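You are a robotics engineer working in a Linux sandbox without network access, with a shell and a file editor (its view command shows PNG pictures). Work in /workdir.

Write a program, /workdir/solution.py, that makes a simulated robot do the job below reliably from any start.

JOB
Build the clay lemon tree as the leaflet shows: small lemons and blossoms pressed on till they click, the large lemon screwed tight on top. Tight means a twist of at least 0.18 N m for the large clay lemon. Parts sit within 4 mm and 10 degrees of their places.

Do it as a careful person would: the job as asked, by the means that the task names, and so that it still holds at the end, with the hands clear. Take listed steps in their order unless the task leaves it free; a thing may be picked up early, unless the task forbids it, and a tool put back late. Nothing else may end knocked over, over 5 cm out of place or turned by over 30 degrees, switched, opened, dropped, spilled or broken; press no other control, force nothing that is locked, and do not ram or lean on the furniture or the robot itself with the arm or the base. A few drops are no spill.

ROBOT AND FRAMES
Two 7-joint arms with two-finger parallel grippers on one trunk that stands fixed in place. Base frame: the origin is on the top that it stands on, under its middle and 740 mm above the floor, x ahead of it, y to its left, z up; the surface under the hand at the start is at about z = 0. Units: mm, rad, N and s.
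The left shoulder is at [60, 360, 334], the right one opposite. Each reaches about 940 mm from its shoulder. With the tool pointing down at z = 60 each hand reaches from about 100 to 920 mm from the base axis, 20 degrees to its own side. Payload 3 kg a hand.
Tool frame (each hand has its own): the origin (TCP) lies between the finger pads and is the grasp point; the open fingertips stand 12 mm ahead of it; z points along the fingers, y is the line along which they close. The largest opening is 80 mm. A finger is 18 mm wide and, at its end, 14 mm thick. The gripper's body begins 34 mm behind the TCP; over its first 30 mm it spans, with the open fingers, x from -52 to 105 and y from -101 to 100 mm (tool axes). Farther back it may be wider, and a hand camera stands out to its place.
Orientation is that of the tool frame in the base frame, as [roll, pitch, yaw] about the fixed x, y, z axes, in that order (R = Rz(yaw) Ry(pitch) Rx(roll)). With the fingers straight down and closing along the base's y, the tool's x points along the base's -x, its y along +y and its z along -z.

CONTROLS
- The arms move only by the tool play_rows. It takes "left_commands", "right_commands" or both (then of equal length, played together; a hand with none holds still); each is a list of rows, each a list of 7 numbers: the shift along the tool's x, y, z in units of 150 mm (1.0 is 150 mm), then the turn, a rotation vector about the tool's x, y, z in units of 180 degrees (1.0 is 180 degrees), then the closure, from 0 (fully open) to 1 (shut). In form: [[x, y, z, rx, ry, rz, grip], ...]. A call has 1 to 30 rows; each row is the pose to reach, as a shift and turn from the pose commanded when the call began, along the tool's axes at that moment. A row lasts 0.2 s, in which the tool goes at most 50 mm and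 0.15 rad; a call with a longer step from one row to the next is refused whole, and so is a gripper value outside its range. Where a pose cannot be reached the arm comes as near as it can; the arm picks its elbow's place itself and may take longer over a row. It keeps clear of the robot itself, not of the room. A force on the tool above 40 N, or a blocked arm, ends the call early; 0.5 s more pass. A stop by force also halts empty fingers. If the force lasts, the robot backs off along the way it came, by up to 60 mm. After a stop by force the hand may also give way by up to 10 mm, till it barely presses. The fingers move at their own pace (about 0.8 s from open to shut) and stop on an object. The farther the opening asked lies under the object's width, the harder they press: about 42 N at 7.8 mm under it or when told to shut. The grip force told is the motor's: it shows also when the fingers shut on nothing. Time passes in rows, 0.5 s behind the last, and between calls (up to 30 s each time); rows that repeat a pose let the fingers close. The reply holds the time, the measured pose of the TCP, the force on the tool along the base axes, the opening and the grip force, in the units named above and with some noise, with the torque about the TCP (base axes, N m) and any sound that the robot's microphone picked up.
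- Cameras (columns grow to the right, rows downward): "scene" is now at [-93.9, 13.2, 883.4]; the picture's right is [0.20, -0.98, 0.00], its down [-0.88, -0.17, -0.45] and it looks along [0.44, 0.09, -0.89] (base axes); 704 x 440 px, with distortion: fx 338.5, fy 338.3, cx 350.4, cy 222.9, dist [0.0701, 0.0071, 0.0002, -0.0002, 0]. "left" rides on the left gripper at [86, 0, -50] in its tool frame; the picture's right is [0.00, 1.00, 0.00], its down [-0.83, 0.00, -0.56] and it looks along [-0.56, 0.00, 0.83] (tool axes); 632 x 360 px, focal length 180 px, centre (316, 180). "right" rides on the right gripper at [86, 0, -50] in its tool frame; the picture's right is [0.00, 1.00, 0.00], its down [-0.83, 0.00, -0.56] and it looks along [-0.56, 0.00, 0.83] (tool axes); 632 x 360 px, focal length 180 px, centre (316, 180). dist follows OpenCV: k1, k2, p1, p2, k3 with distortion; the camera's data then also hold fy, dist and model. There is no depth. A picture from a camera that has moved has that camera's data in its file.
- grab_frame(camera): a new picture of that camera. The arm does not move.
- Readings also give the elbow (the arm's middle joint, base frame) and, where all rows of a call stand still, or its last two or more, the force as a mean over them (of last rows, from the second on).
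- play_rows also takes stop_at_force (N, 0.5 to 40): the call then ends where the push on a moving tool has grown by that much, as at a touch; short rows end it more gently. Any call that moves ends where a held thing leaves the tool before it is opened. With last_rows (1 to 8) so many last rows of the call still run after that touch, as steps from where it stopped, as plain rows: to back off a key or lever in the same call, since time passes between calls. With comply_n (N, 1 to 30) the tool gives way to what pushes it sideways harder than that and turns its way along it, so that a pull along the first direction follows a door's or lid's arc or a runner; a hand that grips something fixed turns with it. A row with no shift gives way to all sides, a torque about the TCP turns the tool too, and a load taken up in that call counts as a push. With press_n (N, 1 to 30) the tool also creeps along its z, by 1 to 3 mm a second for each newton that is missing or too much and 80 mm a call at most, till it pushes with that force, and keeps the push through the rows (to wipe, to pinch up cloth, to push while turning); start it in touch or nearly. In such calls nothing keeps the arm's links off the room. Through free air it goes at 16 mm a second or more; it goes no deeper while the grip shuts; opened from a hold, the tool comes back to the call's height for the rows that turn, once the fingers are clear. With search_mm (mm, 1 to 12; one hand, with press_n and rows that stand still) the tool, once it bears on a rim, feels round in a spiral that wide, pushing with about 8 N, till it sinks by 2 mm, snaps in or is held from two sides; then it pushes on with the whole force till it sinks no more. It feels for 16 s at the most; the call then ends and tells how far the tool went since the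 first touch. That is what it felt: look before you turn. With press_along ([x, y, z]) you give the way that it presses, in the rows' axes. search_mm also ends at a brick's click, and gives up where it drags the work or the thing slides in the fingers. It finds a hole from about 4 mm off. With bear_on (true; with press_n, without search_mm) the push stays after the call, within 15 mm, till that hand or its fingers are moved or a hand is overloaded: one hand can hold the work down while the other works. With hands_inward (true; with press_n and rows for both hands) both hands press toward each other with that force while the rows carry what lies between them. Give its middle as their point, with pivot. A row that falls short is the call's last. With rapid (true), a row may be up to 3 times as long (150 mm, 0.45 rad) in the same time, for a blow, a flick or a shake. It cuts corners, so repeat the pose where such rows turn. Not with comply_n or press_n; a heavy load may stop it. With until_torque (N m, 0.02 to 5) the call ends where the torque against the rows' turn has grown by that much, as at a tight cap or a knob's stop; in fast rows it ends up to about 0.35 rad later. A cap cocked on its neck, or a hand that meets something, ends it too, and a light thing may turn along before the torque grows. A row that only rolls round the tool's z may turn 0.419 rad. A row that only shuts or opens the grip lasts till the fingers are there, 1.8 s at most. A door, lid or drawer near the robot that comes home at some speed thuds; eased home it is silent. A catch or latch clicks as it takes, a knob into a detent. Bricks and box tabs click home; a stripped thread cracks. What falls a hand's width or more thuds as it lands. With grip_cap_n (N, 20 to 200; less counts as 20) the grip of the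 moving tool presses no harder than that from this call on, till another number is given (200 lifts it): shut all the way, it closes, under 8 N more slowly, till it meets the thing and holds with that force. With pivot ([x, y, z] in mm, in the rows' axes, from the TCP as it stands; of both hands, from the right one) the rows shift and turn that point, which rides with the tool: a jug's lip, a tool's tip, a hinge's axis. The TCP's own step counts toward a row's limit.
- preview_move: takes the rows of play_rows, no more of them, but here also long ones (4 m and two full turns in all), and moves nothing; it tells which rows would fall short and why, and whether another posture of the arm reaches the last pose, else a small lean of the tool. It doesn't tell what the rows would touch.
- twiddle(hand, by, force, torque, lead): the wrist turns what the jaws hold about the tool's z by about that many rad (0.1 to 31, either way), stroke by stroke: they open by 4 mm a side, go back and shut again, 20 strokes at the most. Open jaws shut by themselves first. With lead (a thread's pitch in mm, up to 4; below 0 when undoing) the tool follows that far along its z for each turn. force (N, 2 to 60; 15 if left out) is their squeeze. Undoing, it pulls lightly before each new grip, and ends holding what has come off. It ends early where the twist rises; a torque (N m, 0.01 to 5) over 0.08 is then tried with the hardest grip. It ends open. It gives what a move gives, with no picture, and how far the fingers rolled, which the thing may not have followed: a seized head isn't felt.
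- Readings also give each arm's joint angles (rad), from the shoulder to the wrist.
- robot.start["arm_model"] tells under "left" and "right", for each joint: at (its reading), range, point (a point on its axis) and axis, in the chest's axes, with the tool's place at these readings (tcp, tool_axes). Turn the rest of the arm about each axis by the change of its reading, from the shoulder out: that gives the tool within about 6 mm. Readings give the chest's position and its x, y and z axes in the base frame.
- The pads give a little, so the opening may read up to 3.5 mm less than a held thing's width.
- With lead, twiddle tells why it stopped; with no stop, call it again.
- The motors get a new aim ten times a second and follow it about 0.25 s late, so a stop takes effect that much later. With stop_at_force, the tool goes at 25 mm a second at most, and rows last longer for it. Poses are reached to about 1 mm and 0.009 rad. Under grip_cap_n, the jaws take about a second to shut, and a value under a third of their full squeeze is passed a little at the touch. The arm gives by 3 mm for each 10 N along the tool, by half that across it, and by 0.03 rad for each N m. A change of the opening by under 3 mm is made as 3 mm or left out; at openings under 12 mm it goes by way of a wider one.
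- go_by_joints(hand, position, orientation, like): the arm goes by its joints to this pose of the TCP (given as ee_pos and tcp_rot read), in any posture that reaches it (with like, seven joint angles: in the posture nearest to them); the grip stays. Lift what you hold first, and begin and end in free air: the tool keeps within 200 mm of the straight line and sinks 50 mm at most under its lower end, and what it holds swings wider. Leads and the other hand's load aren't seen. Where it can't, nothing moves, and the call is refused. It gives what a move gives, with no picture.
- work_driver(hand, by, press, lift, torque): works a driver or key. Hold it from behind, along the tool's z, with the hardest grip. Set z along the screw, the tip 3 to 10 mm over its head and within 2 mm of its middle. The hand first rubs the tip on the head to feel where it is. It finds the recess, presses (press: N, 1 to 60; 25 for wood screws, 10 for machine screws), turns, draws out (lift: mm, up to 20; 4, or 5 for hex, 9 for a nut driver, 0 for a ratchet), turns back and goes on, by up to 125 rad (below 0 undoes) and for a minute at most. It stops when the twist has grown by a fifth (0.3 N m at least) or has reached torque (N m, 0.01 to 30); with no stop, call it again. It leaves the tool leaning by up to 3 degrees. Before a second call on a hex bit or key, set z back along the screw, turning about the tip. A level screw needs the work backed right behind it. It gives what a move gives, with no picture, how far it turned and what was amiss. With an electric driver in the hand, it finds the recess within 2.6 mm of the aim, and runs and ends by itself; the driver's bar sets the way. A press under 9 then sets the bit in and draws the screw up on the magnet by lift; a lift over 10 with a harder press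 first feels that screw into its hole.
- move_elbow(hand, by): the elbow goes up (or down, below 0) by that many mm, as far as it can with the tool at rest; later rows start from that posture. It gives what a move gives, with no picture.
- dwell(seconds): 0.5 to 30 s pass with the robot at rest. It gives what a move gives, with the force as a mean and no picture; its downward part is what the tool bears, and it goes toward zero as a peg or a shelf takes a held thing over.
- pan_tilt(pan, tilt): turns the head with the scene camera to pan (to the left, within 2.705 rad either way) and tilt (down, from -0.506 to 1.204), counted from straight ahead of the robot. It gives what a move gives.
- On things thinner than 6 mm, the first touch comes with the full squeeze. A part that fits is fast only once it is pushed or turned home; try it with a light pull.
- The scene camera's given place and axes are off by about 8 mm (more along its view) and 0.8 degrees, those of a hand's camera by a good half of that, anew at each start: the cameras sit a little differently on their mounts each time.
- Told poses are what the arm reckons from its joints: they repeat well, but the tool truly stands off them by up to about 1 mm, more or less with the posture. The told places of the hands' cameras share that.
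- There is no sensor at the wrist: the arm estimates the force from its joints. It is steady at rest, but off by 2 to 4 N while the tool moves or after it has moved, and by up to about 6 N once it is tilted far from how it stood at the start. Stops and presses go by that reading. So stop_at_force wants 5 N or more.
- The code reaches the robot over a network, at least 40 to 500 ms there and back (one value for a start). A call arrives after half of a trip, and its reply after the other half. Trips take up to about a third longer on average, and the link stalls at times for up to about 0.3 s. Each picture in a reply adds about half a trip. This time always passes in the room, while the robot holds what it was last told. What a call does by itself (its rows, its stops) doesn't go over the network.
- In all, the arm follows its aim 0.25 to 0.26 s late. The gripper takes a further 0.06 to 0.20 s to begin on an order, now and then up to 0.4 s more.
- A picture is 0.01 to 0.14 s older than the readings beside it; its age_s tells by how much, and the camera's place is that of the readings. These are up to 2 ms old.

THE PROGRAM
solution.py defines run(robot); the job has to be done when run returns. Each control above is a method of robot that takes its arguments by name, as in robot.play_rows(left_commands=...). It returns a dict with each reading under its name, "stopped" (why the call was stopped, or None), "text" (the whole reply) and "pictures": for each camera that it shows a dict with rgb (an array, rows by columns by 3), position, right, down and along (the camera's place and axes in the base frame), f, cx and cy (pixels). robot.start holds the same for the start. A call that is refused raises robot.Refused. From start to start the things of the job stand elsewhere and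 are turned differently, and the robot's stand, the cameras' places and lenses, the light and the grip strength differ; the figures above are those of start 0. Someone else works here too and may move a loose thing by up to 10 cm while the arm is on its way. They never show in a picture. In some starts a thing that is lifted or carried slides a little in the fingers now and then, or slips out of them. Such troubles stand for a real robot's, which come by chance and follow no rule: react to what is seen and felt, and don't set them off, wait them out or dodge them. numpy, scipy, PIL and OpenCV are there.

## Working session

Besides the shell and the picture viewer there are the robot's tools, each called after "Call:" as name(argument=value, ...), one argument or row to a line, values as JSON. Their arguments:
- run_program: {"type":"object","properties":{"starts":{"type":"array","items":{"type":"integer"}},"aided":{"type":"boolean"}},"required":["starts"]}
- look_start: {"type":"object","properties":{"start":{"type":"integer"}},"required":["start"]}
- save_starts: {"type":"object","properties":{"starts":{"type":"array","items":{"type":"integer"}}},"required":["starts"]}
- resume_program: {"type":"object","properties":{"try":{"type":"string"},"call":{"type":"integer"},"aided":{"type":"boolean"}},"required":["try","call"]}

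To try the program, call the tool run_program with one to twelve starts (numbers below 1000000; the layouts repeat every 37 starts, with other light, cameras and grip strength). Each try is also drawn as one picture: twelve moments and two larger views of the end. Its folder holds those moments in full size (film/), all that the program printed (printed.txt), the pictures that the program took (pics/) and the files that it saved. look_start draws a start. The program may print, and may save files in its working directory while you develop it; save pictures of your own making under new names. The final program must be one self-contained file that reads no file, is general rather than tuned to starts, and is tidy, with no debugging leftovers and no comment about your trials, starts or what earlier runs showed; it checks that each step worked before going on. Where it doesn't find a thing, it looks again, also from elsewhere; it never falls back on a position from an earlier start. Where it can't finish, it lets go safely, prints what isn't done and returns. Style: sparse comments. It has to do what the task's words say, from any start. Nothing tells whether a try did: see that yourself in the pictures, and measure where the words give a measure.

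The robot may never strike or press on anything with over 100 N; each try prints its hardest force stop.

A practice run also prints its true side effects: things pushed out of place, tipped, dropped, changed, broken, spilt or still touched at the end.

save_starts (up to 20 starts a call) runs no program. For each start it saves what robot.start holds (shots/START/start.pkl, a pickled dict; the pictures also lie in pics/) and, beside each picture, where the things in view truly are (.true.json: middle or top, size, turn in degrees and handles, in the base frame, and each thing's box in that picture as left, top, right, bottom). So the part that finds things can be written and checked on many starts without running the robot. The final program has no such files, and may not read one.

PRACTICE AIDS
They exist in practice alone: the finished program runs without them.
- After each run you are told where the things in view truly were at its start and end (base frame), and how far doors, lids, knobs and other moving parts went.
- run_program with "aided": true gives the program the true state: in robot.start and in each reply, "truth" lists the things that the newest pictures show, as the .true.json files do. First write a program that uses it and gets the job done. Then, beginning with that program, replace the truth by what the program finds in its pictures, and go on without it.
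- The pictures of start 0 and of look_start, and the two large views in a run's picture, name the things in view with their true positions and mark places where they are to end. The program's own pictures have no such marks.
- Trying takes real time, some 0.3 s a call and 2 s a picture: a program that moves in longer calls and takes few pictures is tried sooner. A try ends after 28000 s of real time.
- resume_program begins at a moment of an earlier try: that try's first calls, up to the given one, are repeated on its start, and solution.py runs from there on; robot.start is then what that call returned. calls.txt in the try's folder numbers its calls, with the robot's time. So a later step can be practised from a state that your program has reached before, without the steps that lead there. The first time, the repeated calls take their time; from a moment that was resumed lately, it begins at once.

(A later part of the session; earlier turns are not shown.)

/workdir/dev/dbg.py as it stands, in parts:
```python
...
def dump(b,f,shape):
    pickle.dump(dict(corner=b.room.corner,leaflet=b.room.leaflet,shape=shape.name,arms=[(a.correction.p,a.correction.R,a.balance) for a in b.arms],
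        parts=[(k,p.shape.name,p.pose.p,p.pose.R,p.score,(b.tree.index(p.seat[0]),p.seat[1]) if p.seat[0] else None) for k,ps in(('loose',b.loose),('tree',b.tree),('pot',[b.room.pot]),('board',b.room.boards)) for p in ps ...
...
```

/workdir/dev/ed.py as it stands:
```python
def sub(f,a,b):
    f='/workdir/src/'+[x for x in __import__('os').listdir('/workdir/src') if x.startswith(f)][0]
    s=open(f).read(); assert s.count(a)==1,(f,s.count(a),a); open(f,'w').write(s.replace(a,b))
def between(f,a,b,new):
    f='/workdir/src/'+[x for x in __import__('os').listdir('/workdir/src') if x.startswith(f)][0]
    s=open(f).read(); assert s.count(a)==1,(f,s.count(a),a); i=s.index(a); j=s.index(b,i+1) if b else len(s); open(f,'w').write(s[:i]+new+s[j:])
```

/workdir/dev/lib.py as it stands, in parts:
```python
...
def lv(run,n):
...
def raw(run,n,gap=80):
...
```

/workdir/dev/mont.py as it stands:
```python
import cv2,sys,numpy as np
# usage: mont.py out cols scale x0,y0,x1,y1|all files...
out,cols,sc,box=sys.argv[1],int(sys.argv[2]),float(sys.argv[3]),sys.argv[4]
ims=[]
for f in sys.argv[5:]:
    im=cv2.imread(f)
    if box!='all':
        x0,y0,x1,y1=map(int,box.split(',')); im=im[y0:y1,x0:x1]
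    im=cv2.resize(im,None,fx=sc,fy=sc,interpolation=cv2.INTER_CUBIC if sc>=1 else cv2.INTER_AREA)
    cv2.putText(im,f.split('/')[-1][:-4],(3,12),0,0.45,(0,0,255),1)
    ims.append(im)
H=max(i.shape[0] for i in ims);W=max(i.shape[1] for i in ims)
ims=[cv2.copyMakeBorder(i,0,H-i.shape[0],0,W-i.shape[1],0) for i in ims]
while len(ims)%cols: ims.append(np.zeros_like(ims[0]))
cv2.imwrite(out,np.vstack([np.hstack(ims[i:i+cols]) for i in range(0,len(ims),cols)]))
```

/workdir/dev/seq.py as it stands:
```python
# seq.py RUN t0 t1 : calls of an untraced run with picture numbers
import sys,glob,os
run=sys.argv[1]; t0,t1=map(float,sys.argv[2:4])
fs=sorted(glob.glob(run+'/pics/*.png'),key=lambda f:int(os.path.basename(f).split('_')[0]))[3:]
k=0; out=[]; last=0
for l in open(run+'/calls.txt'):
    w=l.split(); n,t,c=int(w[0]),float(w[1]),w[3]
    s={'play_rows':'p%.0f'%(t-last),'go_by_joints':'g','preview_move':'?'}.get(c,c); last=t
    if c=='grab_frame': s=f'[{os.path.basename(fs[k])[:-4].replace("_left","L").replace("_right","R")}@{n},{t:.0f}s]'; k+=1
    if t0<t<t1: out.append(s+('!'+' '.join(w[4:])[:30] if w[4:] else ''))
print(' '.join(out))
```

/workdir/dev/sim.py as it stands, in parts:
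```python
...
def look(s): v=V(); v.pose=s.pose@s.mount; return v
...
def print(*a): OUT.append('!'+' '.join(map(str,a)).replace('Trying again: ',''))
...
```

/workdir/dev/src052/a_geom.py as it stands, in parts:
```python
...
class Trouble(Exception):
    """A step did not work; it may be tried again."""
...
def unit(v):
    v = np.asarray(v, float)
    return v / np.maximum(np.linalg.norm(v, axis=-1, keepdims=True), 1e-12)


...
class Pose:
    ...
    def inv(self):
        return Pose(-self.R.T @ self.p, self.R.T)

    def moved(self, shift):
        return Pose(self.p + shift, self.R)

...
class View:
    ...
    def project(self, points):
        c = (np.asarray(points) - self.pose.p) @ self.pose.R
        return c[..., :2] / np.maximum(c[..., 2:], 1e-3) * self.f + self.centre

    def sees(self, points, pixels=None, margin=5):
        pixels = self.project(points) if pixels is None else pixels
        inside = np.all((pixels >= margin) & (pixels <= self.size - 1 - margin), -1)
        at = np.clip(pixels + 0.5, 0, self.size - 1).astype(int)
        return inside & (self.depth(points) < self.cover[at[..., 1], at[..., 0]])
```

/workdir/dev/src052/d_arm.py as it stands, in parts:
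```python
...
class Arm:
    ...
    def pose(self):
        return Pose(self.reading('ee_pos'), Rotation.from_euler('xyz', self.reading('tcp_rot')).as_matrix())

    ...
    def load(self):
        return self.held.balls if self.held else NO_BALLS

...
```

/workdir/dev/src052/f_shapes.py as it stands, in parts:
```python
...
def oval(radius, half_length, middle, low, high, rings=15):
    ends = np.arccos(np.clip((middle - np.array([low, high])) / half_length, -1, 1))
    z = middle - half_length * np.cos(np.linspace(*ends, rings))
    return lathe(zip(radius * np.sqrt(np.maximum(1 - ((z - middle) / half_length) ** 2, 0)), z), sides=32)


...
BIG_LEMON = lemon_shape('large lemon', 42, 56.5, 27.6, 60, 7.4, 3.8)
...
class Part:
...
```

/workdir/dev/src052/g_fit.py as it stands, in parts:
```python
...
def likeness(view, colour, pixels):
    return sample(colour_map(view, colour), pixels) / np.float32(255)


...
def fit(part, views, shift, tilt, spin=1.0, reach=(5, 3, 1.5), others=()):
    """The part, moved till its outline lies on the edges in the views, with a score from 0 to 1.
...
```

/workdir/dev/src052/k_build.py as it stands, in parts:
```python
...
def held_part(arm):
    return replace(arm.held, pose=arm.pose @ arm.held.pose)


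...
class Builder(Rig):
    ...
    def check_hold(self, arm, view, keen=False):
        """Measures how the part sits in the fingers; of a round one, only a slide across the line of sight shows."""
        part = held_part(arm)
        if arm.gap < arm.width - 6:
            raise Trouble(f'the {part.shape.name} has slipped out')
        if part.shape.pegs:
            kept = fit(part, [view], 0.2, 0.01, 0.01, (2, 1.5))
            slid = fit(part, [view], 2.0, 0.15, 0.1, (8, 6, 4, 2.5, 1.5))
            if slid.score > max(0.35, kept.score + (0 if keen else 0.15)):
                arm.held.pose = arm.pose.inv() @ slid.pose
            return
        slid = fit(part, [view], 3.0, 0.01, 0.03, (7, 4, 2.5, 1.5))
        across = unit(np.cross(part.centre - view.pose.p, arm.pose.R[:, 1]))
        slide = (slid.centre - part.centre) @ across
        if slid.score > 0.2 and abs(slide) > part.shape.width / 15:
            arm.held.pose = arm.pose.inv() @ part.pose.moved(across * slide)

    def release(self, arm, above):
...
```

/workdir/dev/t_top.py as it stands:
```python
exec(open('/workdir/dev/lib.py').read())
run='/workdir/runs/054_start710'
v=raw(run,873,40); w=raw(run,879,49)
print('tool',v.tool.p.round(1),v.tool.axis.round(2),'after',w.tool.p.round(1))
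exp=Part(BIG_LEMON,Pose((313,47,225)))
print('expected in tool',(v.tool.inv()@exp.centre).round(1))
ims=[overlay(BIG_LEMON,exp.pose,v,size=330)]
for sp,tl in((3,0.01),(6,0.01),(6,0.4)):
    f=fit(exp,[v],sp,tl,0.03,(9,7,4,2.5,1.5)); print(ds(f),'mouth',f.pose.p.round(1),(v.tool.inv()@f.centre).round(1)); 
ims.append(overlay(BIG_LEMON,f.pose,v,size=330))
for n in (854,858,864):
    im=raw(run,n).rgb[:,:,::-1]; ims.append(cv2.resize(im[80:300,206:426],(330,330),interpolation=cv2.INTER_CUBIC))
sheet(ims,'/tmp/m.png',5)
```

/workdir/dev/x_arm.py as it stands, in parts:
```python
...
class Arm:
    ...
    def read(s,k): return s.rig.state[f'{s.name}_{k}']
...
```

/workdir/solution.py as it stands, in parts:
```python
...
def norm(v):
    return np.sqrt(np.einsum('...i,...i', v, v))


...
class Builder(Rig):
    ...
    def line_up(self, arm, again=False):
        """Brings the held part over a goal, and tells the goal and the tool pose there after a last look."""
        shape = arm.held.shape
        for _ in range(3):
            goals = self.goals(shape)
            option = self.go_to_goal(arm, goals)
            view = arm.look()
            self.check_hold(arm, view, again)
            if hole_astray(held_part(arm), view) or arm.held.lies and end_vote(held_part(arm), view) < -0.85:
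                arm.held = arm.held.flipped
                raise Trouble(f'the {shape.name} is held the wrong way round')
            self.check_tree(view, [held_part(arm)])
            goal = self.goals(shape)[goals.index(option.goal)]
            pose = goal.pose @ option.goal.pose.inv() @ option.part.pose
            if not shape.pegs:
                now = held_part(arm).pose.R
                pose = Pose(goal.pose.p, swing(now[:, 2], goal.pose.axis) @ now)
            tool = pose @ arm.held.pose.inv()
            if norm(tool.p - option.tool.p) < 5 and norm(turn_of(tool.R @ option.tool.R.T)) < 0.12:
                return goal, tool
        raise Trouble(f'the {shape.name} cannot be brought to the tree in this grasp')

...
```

View /tmp/m.png

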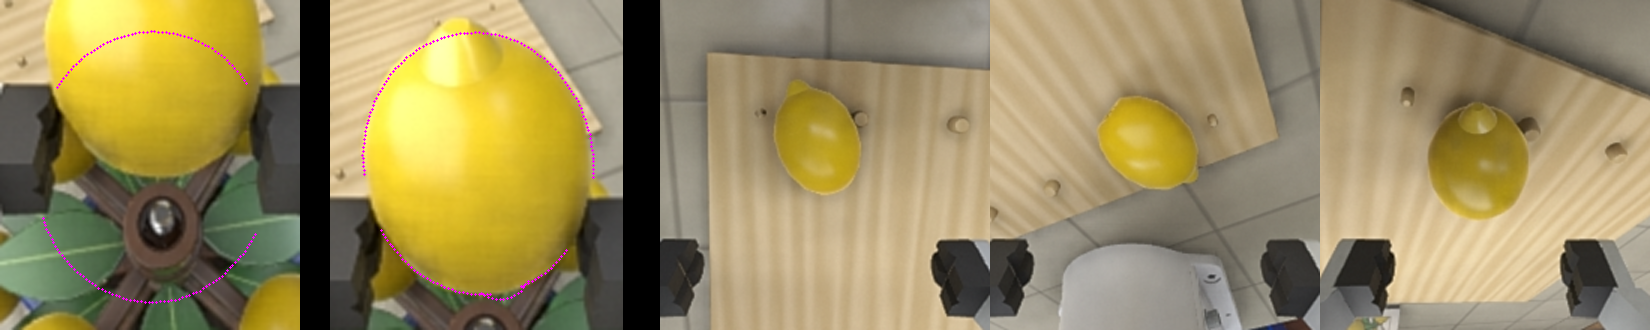

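```bash
cd /workdir; cat dev/t_hold.py; sed -n '/^def fit(/,/^def /p' src/g_fit.py | sed -n '3,48p'; ls -d runs/0[45]*/v | tr '\n' ' '
```

```text
exec(open('/workdir/dev/lib.py').read()); np.set_printoptions(suppress=True,precision=1)
def terr(p,v):
    tr=v.d.get('truth') or []; tr=tr['things'] if isinstance(tr,dict) else tr; c=p.pose@(Z*(10 if p.shape.pegs else p.shape.height/2))
    m=[t for t in tr if norm(c-t['centre'])<15 and t['name'].split()[-1] in p.shape.name]
    return (v.tool.R.T@(m[0]['centre']-c)) if m else np.full(3,np.nan)
rows={}
for run in sys.argv[1:]:
  for f in sorted(glob.glob(run+'/v/*.pkl'))[12:]:
    n=int(f[-7:-4]); d=pickle.load(open(f,'rb'))
    if not any(k[0]=='held' for k in d['parts']): continue
    v=lv(run,n); p=v.parts['held'][0]; ray=unit(p.centre-v.pose.p); up=unit(np.cross(ray,v.tool.R[:,1])); out=[]
    for sh in (0,4,-4):
        q=fit(replace(p,pose=p.pose.moved(v.tool.R[:,2]*sh)),[v],3,0.01,0.03,(7,4,2.5,1.5)); e=q.centre-p.centre; out.append((e@up,e@ray,e@v.tool.R[:,1],q.score))
    t=terr(p,v); rows.setdefault(p.shape.name,[]).append([int(run[6:8]),n,(v.tool.R@t)@up,*out[0],out[1][0]-out[0][0],out[2][0]-out[0][0]])
for k,r in rows.items():
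    r=np.array(r); print(k,len(r),'up sd %.2f mean %.2f | ray %.1f sd %.1f | y sd %.2f | score min %.2f'%(r[:,3].std(),r[:,3].mean(),r[:,4].mean(),r[:,4].std(),r[:,5].std(),r[:,6].min()))
    for x in r:
        if abs(x[3])>1.3 or abs(x[7])>1 or abs(x[8])>1: print('   ',x)

    It is expected within about that shift (mm, by axis), tilt (rad, or sideways and up) and spin; edges are sought
    within the reach (mm). Each view may be off by a little, as the arm's own reckoning is.
    """
    shape, pose = part.shape, part.pose
    centre, level = Z * shape.waist, level_frame(pose).R
    scales = np.array([view.f / max(view.depth(part.centre), 30) for view in views])
    offsets = np.zeros((len(views), 2))
    stiffness = np.diag(np.concatenate([np.full(6, 0.02), np.full(offsets.size, 8.0 if len(views) > 1 else 1e6)]))

    def strain(at):
        twist = level.T @ turn_of(at.R @ part.pose.R.T)
        return np.concatenate([(at @ centre - part.centre) / shift, twist[:2] / tilt, twist[2:] / spin])

    def pixels_of(at, points, k):
        return views[k].project(at @ points) + offsets[k] * scales[k]

    def misses(at):
        return np.concatenate([(pixels_of(at, points, k) * normals).sum(1) - edge
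                               for k, points, normals, edge, *_ in seen])

    def nudged(step):
        return pose.turned(step[:3] / 30, pose @ centre).moved(step[3:6])

    for distance in reach:
        seen = []
        for k, view in enumerate(views):
            points, normals, colours = outline(shape, pose, view, others)
            if len(points):
                pixels, width = pixels_of(pose, points, k), np.clip(np.round(distance * scales[k]), 2, 24)
                found, weight = find_edges(view, pixels, normals, colours, width)
                sway = np.zeros((len(points), offsets.size))
                sway[:, 2 * k:2 * k + 2] = normals * scales[k]
                seen.append((k, points, normals, (pixels * normals).sum(1) + found,
                             weight, np.full(len(found), width), sway))
        if not seen:
            return Part(shape, pose)
        weight, width, sway = (np.concatenate([s[k] for s in seen]) for k in (4, 5, 6))
        miss, off = misses(pose), strain(pose)
        trials = [nudged(step) for step in np.eye(6) * 0.05]
        J = np.column_stack([(misses(t) - miss) / 0.05 for t in trials] + [sway])
        K = np.column_stack([(strain(t) - off) / 0.05 for t in trials] + [np.zeros((6, offsets.size))])
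        pull = K.T @ off + stiffness @ np.append(np.zeros(6), offsets)
        step = np.zeros(len(pull))
        for tolerance in (0.8, 0.45, 0.25, 0.25):
            trust = weight / (1 + ((miss + J @ step) / (width * tolerance)) ** 2) ** 2
runs/040_start103/v runs/040_start105/v runs/040_start115/v runs/040_start39/v runs/040_start49/v runs/040_start56/v runs/040_start65/v runs/040_start69/v runs/040_start84/v runs/040_start88/v runs/041_start102/v runs/041_start121/v runs/041_start140/v runs/041_start54/v runs/041_start55/v runs/041_start72/v runs/041_start86/v runs/041_start89/v runs/042_start139/v runs/042_start42/v runs/042_start50/v runs/042_start58/v runs/042_start60/v runs/042_start61/v runs/042_start63/v runs/042_start64/v runs/042_start73/v runs/042_start75/v runs/048_start304/v runs/050_start662/v runs/051_start659/v runs/051_start662/v runs/051_start680/v runs/051_start681/v runs/051_start683/v runs/051_start684/v runs/051_start685/v runs/051_start687/v runs/051_start689/v runs/051_start690/v runs/051_start693/v runs/051_start694/v 
```

```bash
cd /workdir && cat > dev/t_hold2.py <<'E'
# multi-start in-hand check: false alarms and recovery of simulated slides
exec(open('/workdir/dev/lib.py').read()); np.set_printoptions(suppress=True,precision=2)
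rows={}
for run in sys.argv[2:]:
  for f in sorted(glob.glob(run+'/v/*.pkl'))[12:]:
    n=int(f[-7:-4]); d=pickle.load(open(f,'rb'))
    if not any(k[0]=='held' for k in d['parts']): continue
    v=lv(run,n); p=v.parts['held'][0]
    if p.shape.pegs: continue
    up=unit(np.cross(p.centre-v.pose.p,v.tool.R[:,1])); out={}
    for k in np.arange(-7,8):
        q=fit(replace(p,pose=p.pose.moved(up*k*p.shape.width/9)),[v],3,0.01,0.03,(7,4,2.5,1.5)); out[int(k)]=((q.centre-p.centre)@up,q.score)
    rows.setdefault(p.shape.name,[]).append((run,n,out))
pickle.dump(rows,open(sys.argv[1],'wb'))
E
(python dev/t_hold2.py /tmp/h1.pkl runs/042_start{139,42,50,58,60,61,63,64,73} & python dev/t_hold2.py /tmp/h2.pkl runs/042_start75 runs/051_start{659,662,681,684,687,690,693} ; wait)
cat > dev/t_hold3.py <<'E'
import pickle,numpy as np
rows={}
for f in('/tmp/h1.pkl','/tmp/h2.pkl'):
    for k,r in pickle.load(open(f,'rb')).items(): rows.setdefault(k,[]).extend(r)
for k,r in rows.items():
    s=np.array([o[0][1] for _,_,o in r]); print(k,len(r),'score pct 0,2,10,50',np.percentile(s,[0,2,10,50]).round(2))
    def multi(o,c,b): return max([(o[c][1]+b,o[c][0]),o[c+3][::-1],o[c-3][::-1]])[1]
    for b in(0.1,0.2):
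        print('   bias',b,'changed at 0:',[(ru[5:],n,round(multi(o,0,b),1),round(o[0][0],1),round(o[0][1],2)) for ru,n,o in r if abs(multi(o,0,b)-o[0][0])>1.5][:5])
    for c in(2,3,4): print('   slide',c,'/9 w: single %.2f multi %.2f'%(np.mean([abs(o[c*sg][0]-o[0][0])<2 for _,_,o in r for sg in(1,-1)]),np.mean([abs(multi(o,c*sg,0.15)-o[0][0])<2 for _,_,o in r for sg in(1,-1)])))
E
python dev/t_hold3.py
```

```text
long trunk piece 37 score pct 0,2,10,50 [0.13 0.15 0.43 0.52]
   bias 0.1 changed at 0: []
   bias 0.2 changed at 0: []
   slide 2 /9 w: single 0.74 multi 0.95
   slide 3 /9 w: single 0.41 multi 0.95
   slide 4 /9 w: single 0.15 multi 0.86
small lemon 155 score pct 0,2,10,50 [0.24 0.25 0.3  0.4 ]
   bias 0.1 changed at 0: [('042_start75', 94, np.float64(0.4), np.float64(-1.5), 0.24)]
   bias 0.2 changed at 0: []
   slide 2 /9 w: single 0.95 multi 0.97
   slide 3 /9 w: single 0.75 multi 0.94
   slide 4 /9 w: single 0.47 multi 0.93
blossom 75 score pct 0,2,10,50 [0.21 0.29 0.37 0.47]
   bias 0.1 changed at 0: []
   bias 0.2 changed at 0: []
   slide 2 /9 w: single 0.75 multi 0.97
   slide 3 /9 w: single 0.03 multi 0.97
   slide 4 /9 w: single 0.00 multi 0.93
short trunk piece 22 score pct 0,2,10,50 [0.28 0.34 0.46 0.62]
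   bias 0.1 changed at 0: []
   bias 0.2 changed at 0: []
   slide 2 /9 w: single 0.93 multi 0.95
   slide 3 /9 w: single 0.52 multi 0.95
   slide 4 /9 w: single 0.11 multi 0.95
large lemon 25 score pct 0,2,10,50 [0.15 0.16 0.2  0.29]
   bias 0.1 changed at 0: []
   bias 0.2 changed at 0: []
   slide 2 /9 w: single 0.62 multi 0.74
   slide 3 /9 w: single 0.42 multi 0.76
   slide 4 /9 w: single 0.24 multi 0.70
```

```bash
cd /workdir && for r in 052_start703 052_start734 054_start730; do echo $r; python dev/seq.py runs/$r 150 2300 | sed 's/@[0-9]*,[0-9]*s//g; s/\(g \)\+/g /g; s/ p1 \[/[/g' | grep -o -E '\?\[[0-9]+[LR]\]( p[0-9]+){5,} g \?\[[0-9]+[LR]\]'; done
```

```text
052_start703
?[806L] p3 p2 p2 p3 p3 p3 p3 p1 p1 p2 p2 g ?[824L]
052_start734
?[295L] p2 p2 p2 p2 p2 p2 p2 p1 p1 p2 g ?[311L]
054_start730
?[709L] p2 p2 p2 p8 p2 p2 p2 p2 p1 p1 p2 g ?[725L]
```

```bash
cd /workdir; sed -n '/^def likeness/,/^def /p' src/*.py | head -14; cat > dev/t_fill.py <<'E'
exec(open('/workdir/dev/lib.py').read()); np.set_printoptions(suppress=True,precision=2)
def fill(part,view):
    shape=part.shape
    skin=part.pose@oval(shape.width/2,shape.waist,shape.waist,6,2*shape.waist,30)
    skin=skin[view.sees(skin)&((unit(skin-part.centre)*unit(view.pose.p-skin)).sum(1)>0.3)]
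    return likeness(view,'yellow',view.project(skin)[None]).mean()
rows={}
for f in('/tmp/h1.pkl','/tmp/h2.pkl'):
    for k,r in pickle.load(open(f,'rb')).items(): rows.setdefault(k,[]).extend(r)
for k in('large lemon','small lemon'):
    A=[]
    for run,n,o in rows[k]:
        v=lv(run,n); p=v.parts['held'][0]; up=unit(np.cross(p.centre-v.pose.p,v.tool.R[:,1]))
        A.append([fill(replace(p,pose=p.pose.moved(up*c*p.shape.width/9)),v) for c in(0,1,-1,2,-2,3,-3,4,-4)])
    print(k); print(np.percentile(A,[0,5,50,95,100],axis=0))
    print([(r[0][5:],r[1],round(a[0],2)) for r,a in sorted(zip(rows[k],A),key=lambda x:x[1][0])[:4]])
print(fill(Part(BIG_LEMON,Pose((313,47,225))),raw('/workdir/runs/054_start710',873,40)))
E
python dev/t_fill.py; cd runs; python ../dev/mont.py /tmp/m.png 6 1.2 216,160,416,360 052_start703/pics/{806,824}_left.png 052_start734/pics/{295,311}_left.png 054_start730/pics/{709,725}_left.png
```

```text
def likeness(view, colour, pixels):
    return sample(colour_map(view, colour), pixels) / np.float32(255)


def outline(shape, pose, view, others=()):
large lemon
[[0.35 0.38 0.3  0.29 0.37 0.27 0.28 0.19 0.23]
 [0.66 0.58 0.64 0.44 0.41 0.34 0.36 0.24 0.28]
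 [0.85 0.75 0.84 0.63 0.67 0.58 0.56 0.52 0.5 ]
 [0.96 0.89 0.96 0.84 0.84 0.81 0.85 0.69 0.83]
 [0.97 0.97 0.98 0.86 0.9  0.83 0.89 0.75 0.88]]
[('051_start662', 27, np.float32(0.35)), ('042_start75', 117, np.float32(0.64)), ('042_start61', 159, np.float32(0.74)), ('042_start42', 99, np.float32(0.75))]
small lemon
[[0.59 0.4  0.61 0.2  0.41 0.1  0.3  0.04 0.23]
 [0.69 0.5  0.76 0.34 0.6  0.19 0.44 0.12 0.34]
 [0.87 0.74 0.91 0.56 0.8  0.48 0.7  0.45 0.64]
 [0.95 0.85 0.97 0.79 0.88 0.71 0.84 0.61 0.8 ]
 [0.99 0.94 0.98 0.86 0.92 0.81 0.86 0.74 0.83]]
[('042_start73', 94, np.float32(0.59)), ('042_start73', 98, np.float32(0.6)), ('042_start60', 93, np.float32(0.65)), ('051_start681', 117, np.float32(0.66))]
0.7357413
```

View /tmp/m.png

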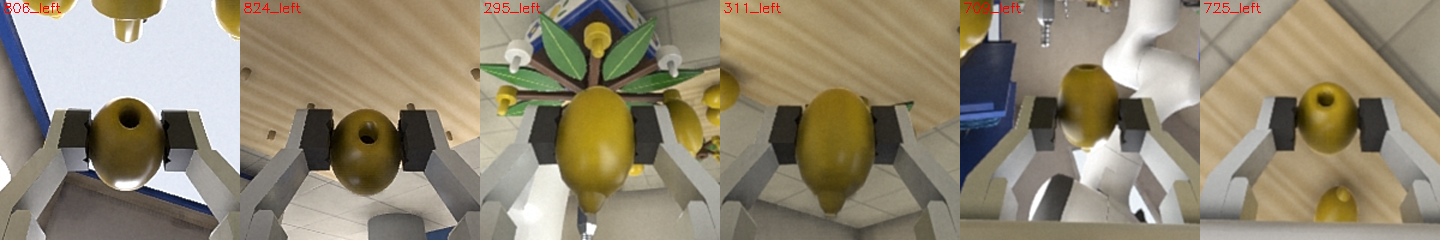

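```bash
cd /workdir && python - <<'E'
exec(open('dev/ed.py').read())
sub('k',"""        slid = fit(part, [view], 3.0, 0.01, 0.03, (7, 4, 2.5, 1.5))
        across = unit(np.cross(part.centre - view.pose.p, arm.pose.R[:, 1]))
        slide = (slid.centre - part.centre) @ across
        if slid.score > 0.2 and abs(slide) > part.shape.width / 15:
            arm.held.pose = arm.pose.inv() @ part.pose.moved(across * slide)
""","""        across, width = unit(np.cross(part.centre - view.pose.p, arm.pose.R[:, 1])), part.shape.width
        fits = [fit(replace(part, pose=part.pose.moved(across * guess)), [view], 3.0, 0.01, 0.03, (7, 4, 2.5, 1.5))
                for guess in (0, width / 3, -width / 3)]
        slid = max(fits, key=lambda p: p.score + 0.12 * (p is fits[0]))
        slide = (slid.centre - part.centre) @ across
        if slid.score > 0.2 and abs(slide) > width / 15:
            arm.held.pose = arm.pose.inv() @ part.pose.moved(across * slide)
            if abs(slide) > width / 4:
                raise Trouble(f'the {part.shape.name} has slid too far in the fingers')
""")
E
cat > dev/t_top2.py <<'E'
exec(open('/workdir/dev/lib.py').read())
from types import SimpleNamespace as NS
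def test(v,part,tag,quiet=False):
    arm=NS(pose=v.tool,gap=40,width=40,held=replace(part,pose=v.tool.inv()@part.pose)); before=arm.held.centre
    try: Builder.check_hold(None,arm,v); r=''
    except Trouble as t: r=str(t)
    if r or not quiet: print(tag,r,(arm.held.centre-before).round(1))
    return arm
v=raw('/workdir/runs/054_start710',873,40)
for dz in (0,1,-1):
    a=test(v,Part(BIG_LEMON,Pose((313+dz,47,225+dz))),'710'); test(v,held_part(a),'   again')
n=0
for f in('/tmp/h1.pkl','/tmp/h2.pkl'):
    for k,r in pickle.load(open(f,'rb')).items():
        for run,i,o in r: v=lv(run,i); test(v,v.parts['held'][0],(run,i),True); n+=1
print(n,'recorded holds')
E
python dev/t_top2.py
```

```text
710 the large lemon has slid too far in the fingers [ 8.9  0.  16. ]
   again  [0. 0. 0.]
710 the large lemon has slid too far in the fingers [ 8.9 -0.  16.1]
   again  [0. 0. 0.]
710 the large lemon has slid too far in the fingers [ 8.8  0.  15.9]
   again  [0. 0. 0.]
314 recorded holds
```

```bash
cd /workdir && python - <<'E'
exec(open('dev/ed.py').read())
sub('k',"""            if abs(slide) > width / 4:
                raise Trouble(f'the {part.shape.name} has slid too far in the fingers')
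""","")
sub('k',"""            view = arm.look()
            self.check_hold(arm, view, again)
""","""            view, before = arm.look(), arm.held.centre
            self.check_hold(arm, view, again)
            if not shape.pegs and norm(arm.held.centre - before) > shape.width / 4:
                raise Trouble(f'the {shape.name} has slid too far in the fingers')
""")
E
grep -n "def centre" -A2 src/*.py; cat src/*.py > solution.py && python -m py_compile solution.py && awk 'length>120' solution.py | wc -l; diff -r dev/src052 src; rm -rf dev/src055; cp -r src dev/src055; timeout 500 python dev/sim.py 9 | tail -3
```

```text
src/f_shapes.py:137:    def centre(self):
src/f_shapes.py-138-        return self.pose @ (Z * self.shape.waist)
src/f_shapes.py-139-
0
diff -r dev/src052/k_build.py src/k_build.py
119,120c119,122
<         slid = fit(part, [view], 3.0, 0.01, 0.03, (7, 4, 2.5, 1.5))
<         across = unit(np.cross(part.centre - view.pose.p, arm.pose.R[:, 1]))
---
>         across, width = unit(np.cross(part.centre - view.pose.p, arm.pose.R[:, 1])), part.shape.width
>         fits = [fit(replace(part, pose=part.pose.moved(across * guess)), [view], 3.0, 0.01, 0.03, (7, 4, 2.5, 1.5))
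>                 for guess in (0, width / 3, -width / 3)]
>         slid = max(fits, key=lambda p: p.score + 0.12 * (p is fits[0]))
122c124
<         if slid.score > 0.2 and abs(slide) > part.shape.width / 15:
---
>         if slid.score > 0.2 and abs(slide) > width / 15:
240c242
<             view = arm.look()
---
>             view, before = arm.look(), arm.held.centre
241a244,245
>             if not shape.pegs and norm(arm.held.centre - before) > shape.width / 4:
>                 raise Trouble(f'the {shape.name} has slid too far in the fingers')
9 ok 99s 430c [sl88R13c11>90] [sl88R-75c10>90]
```

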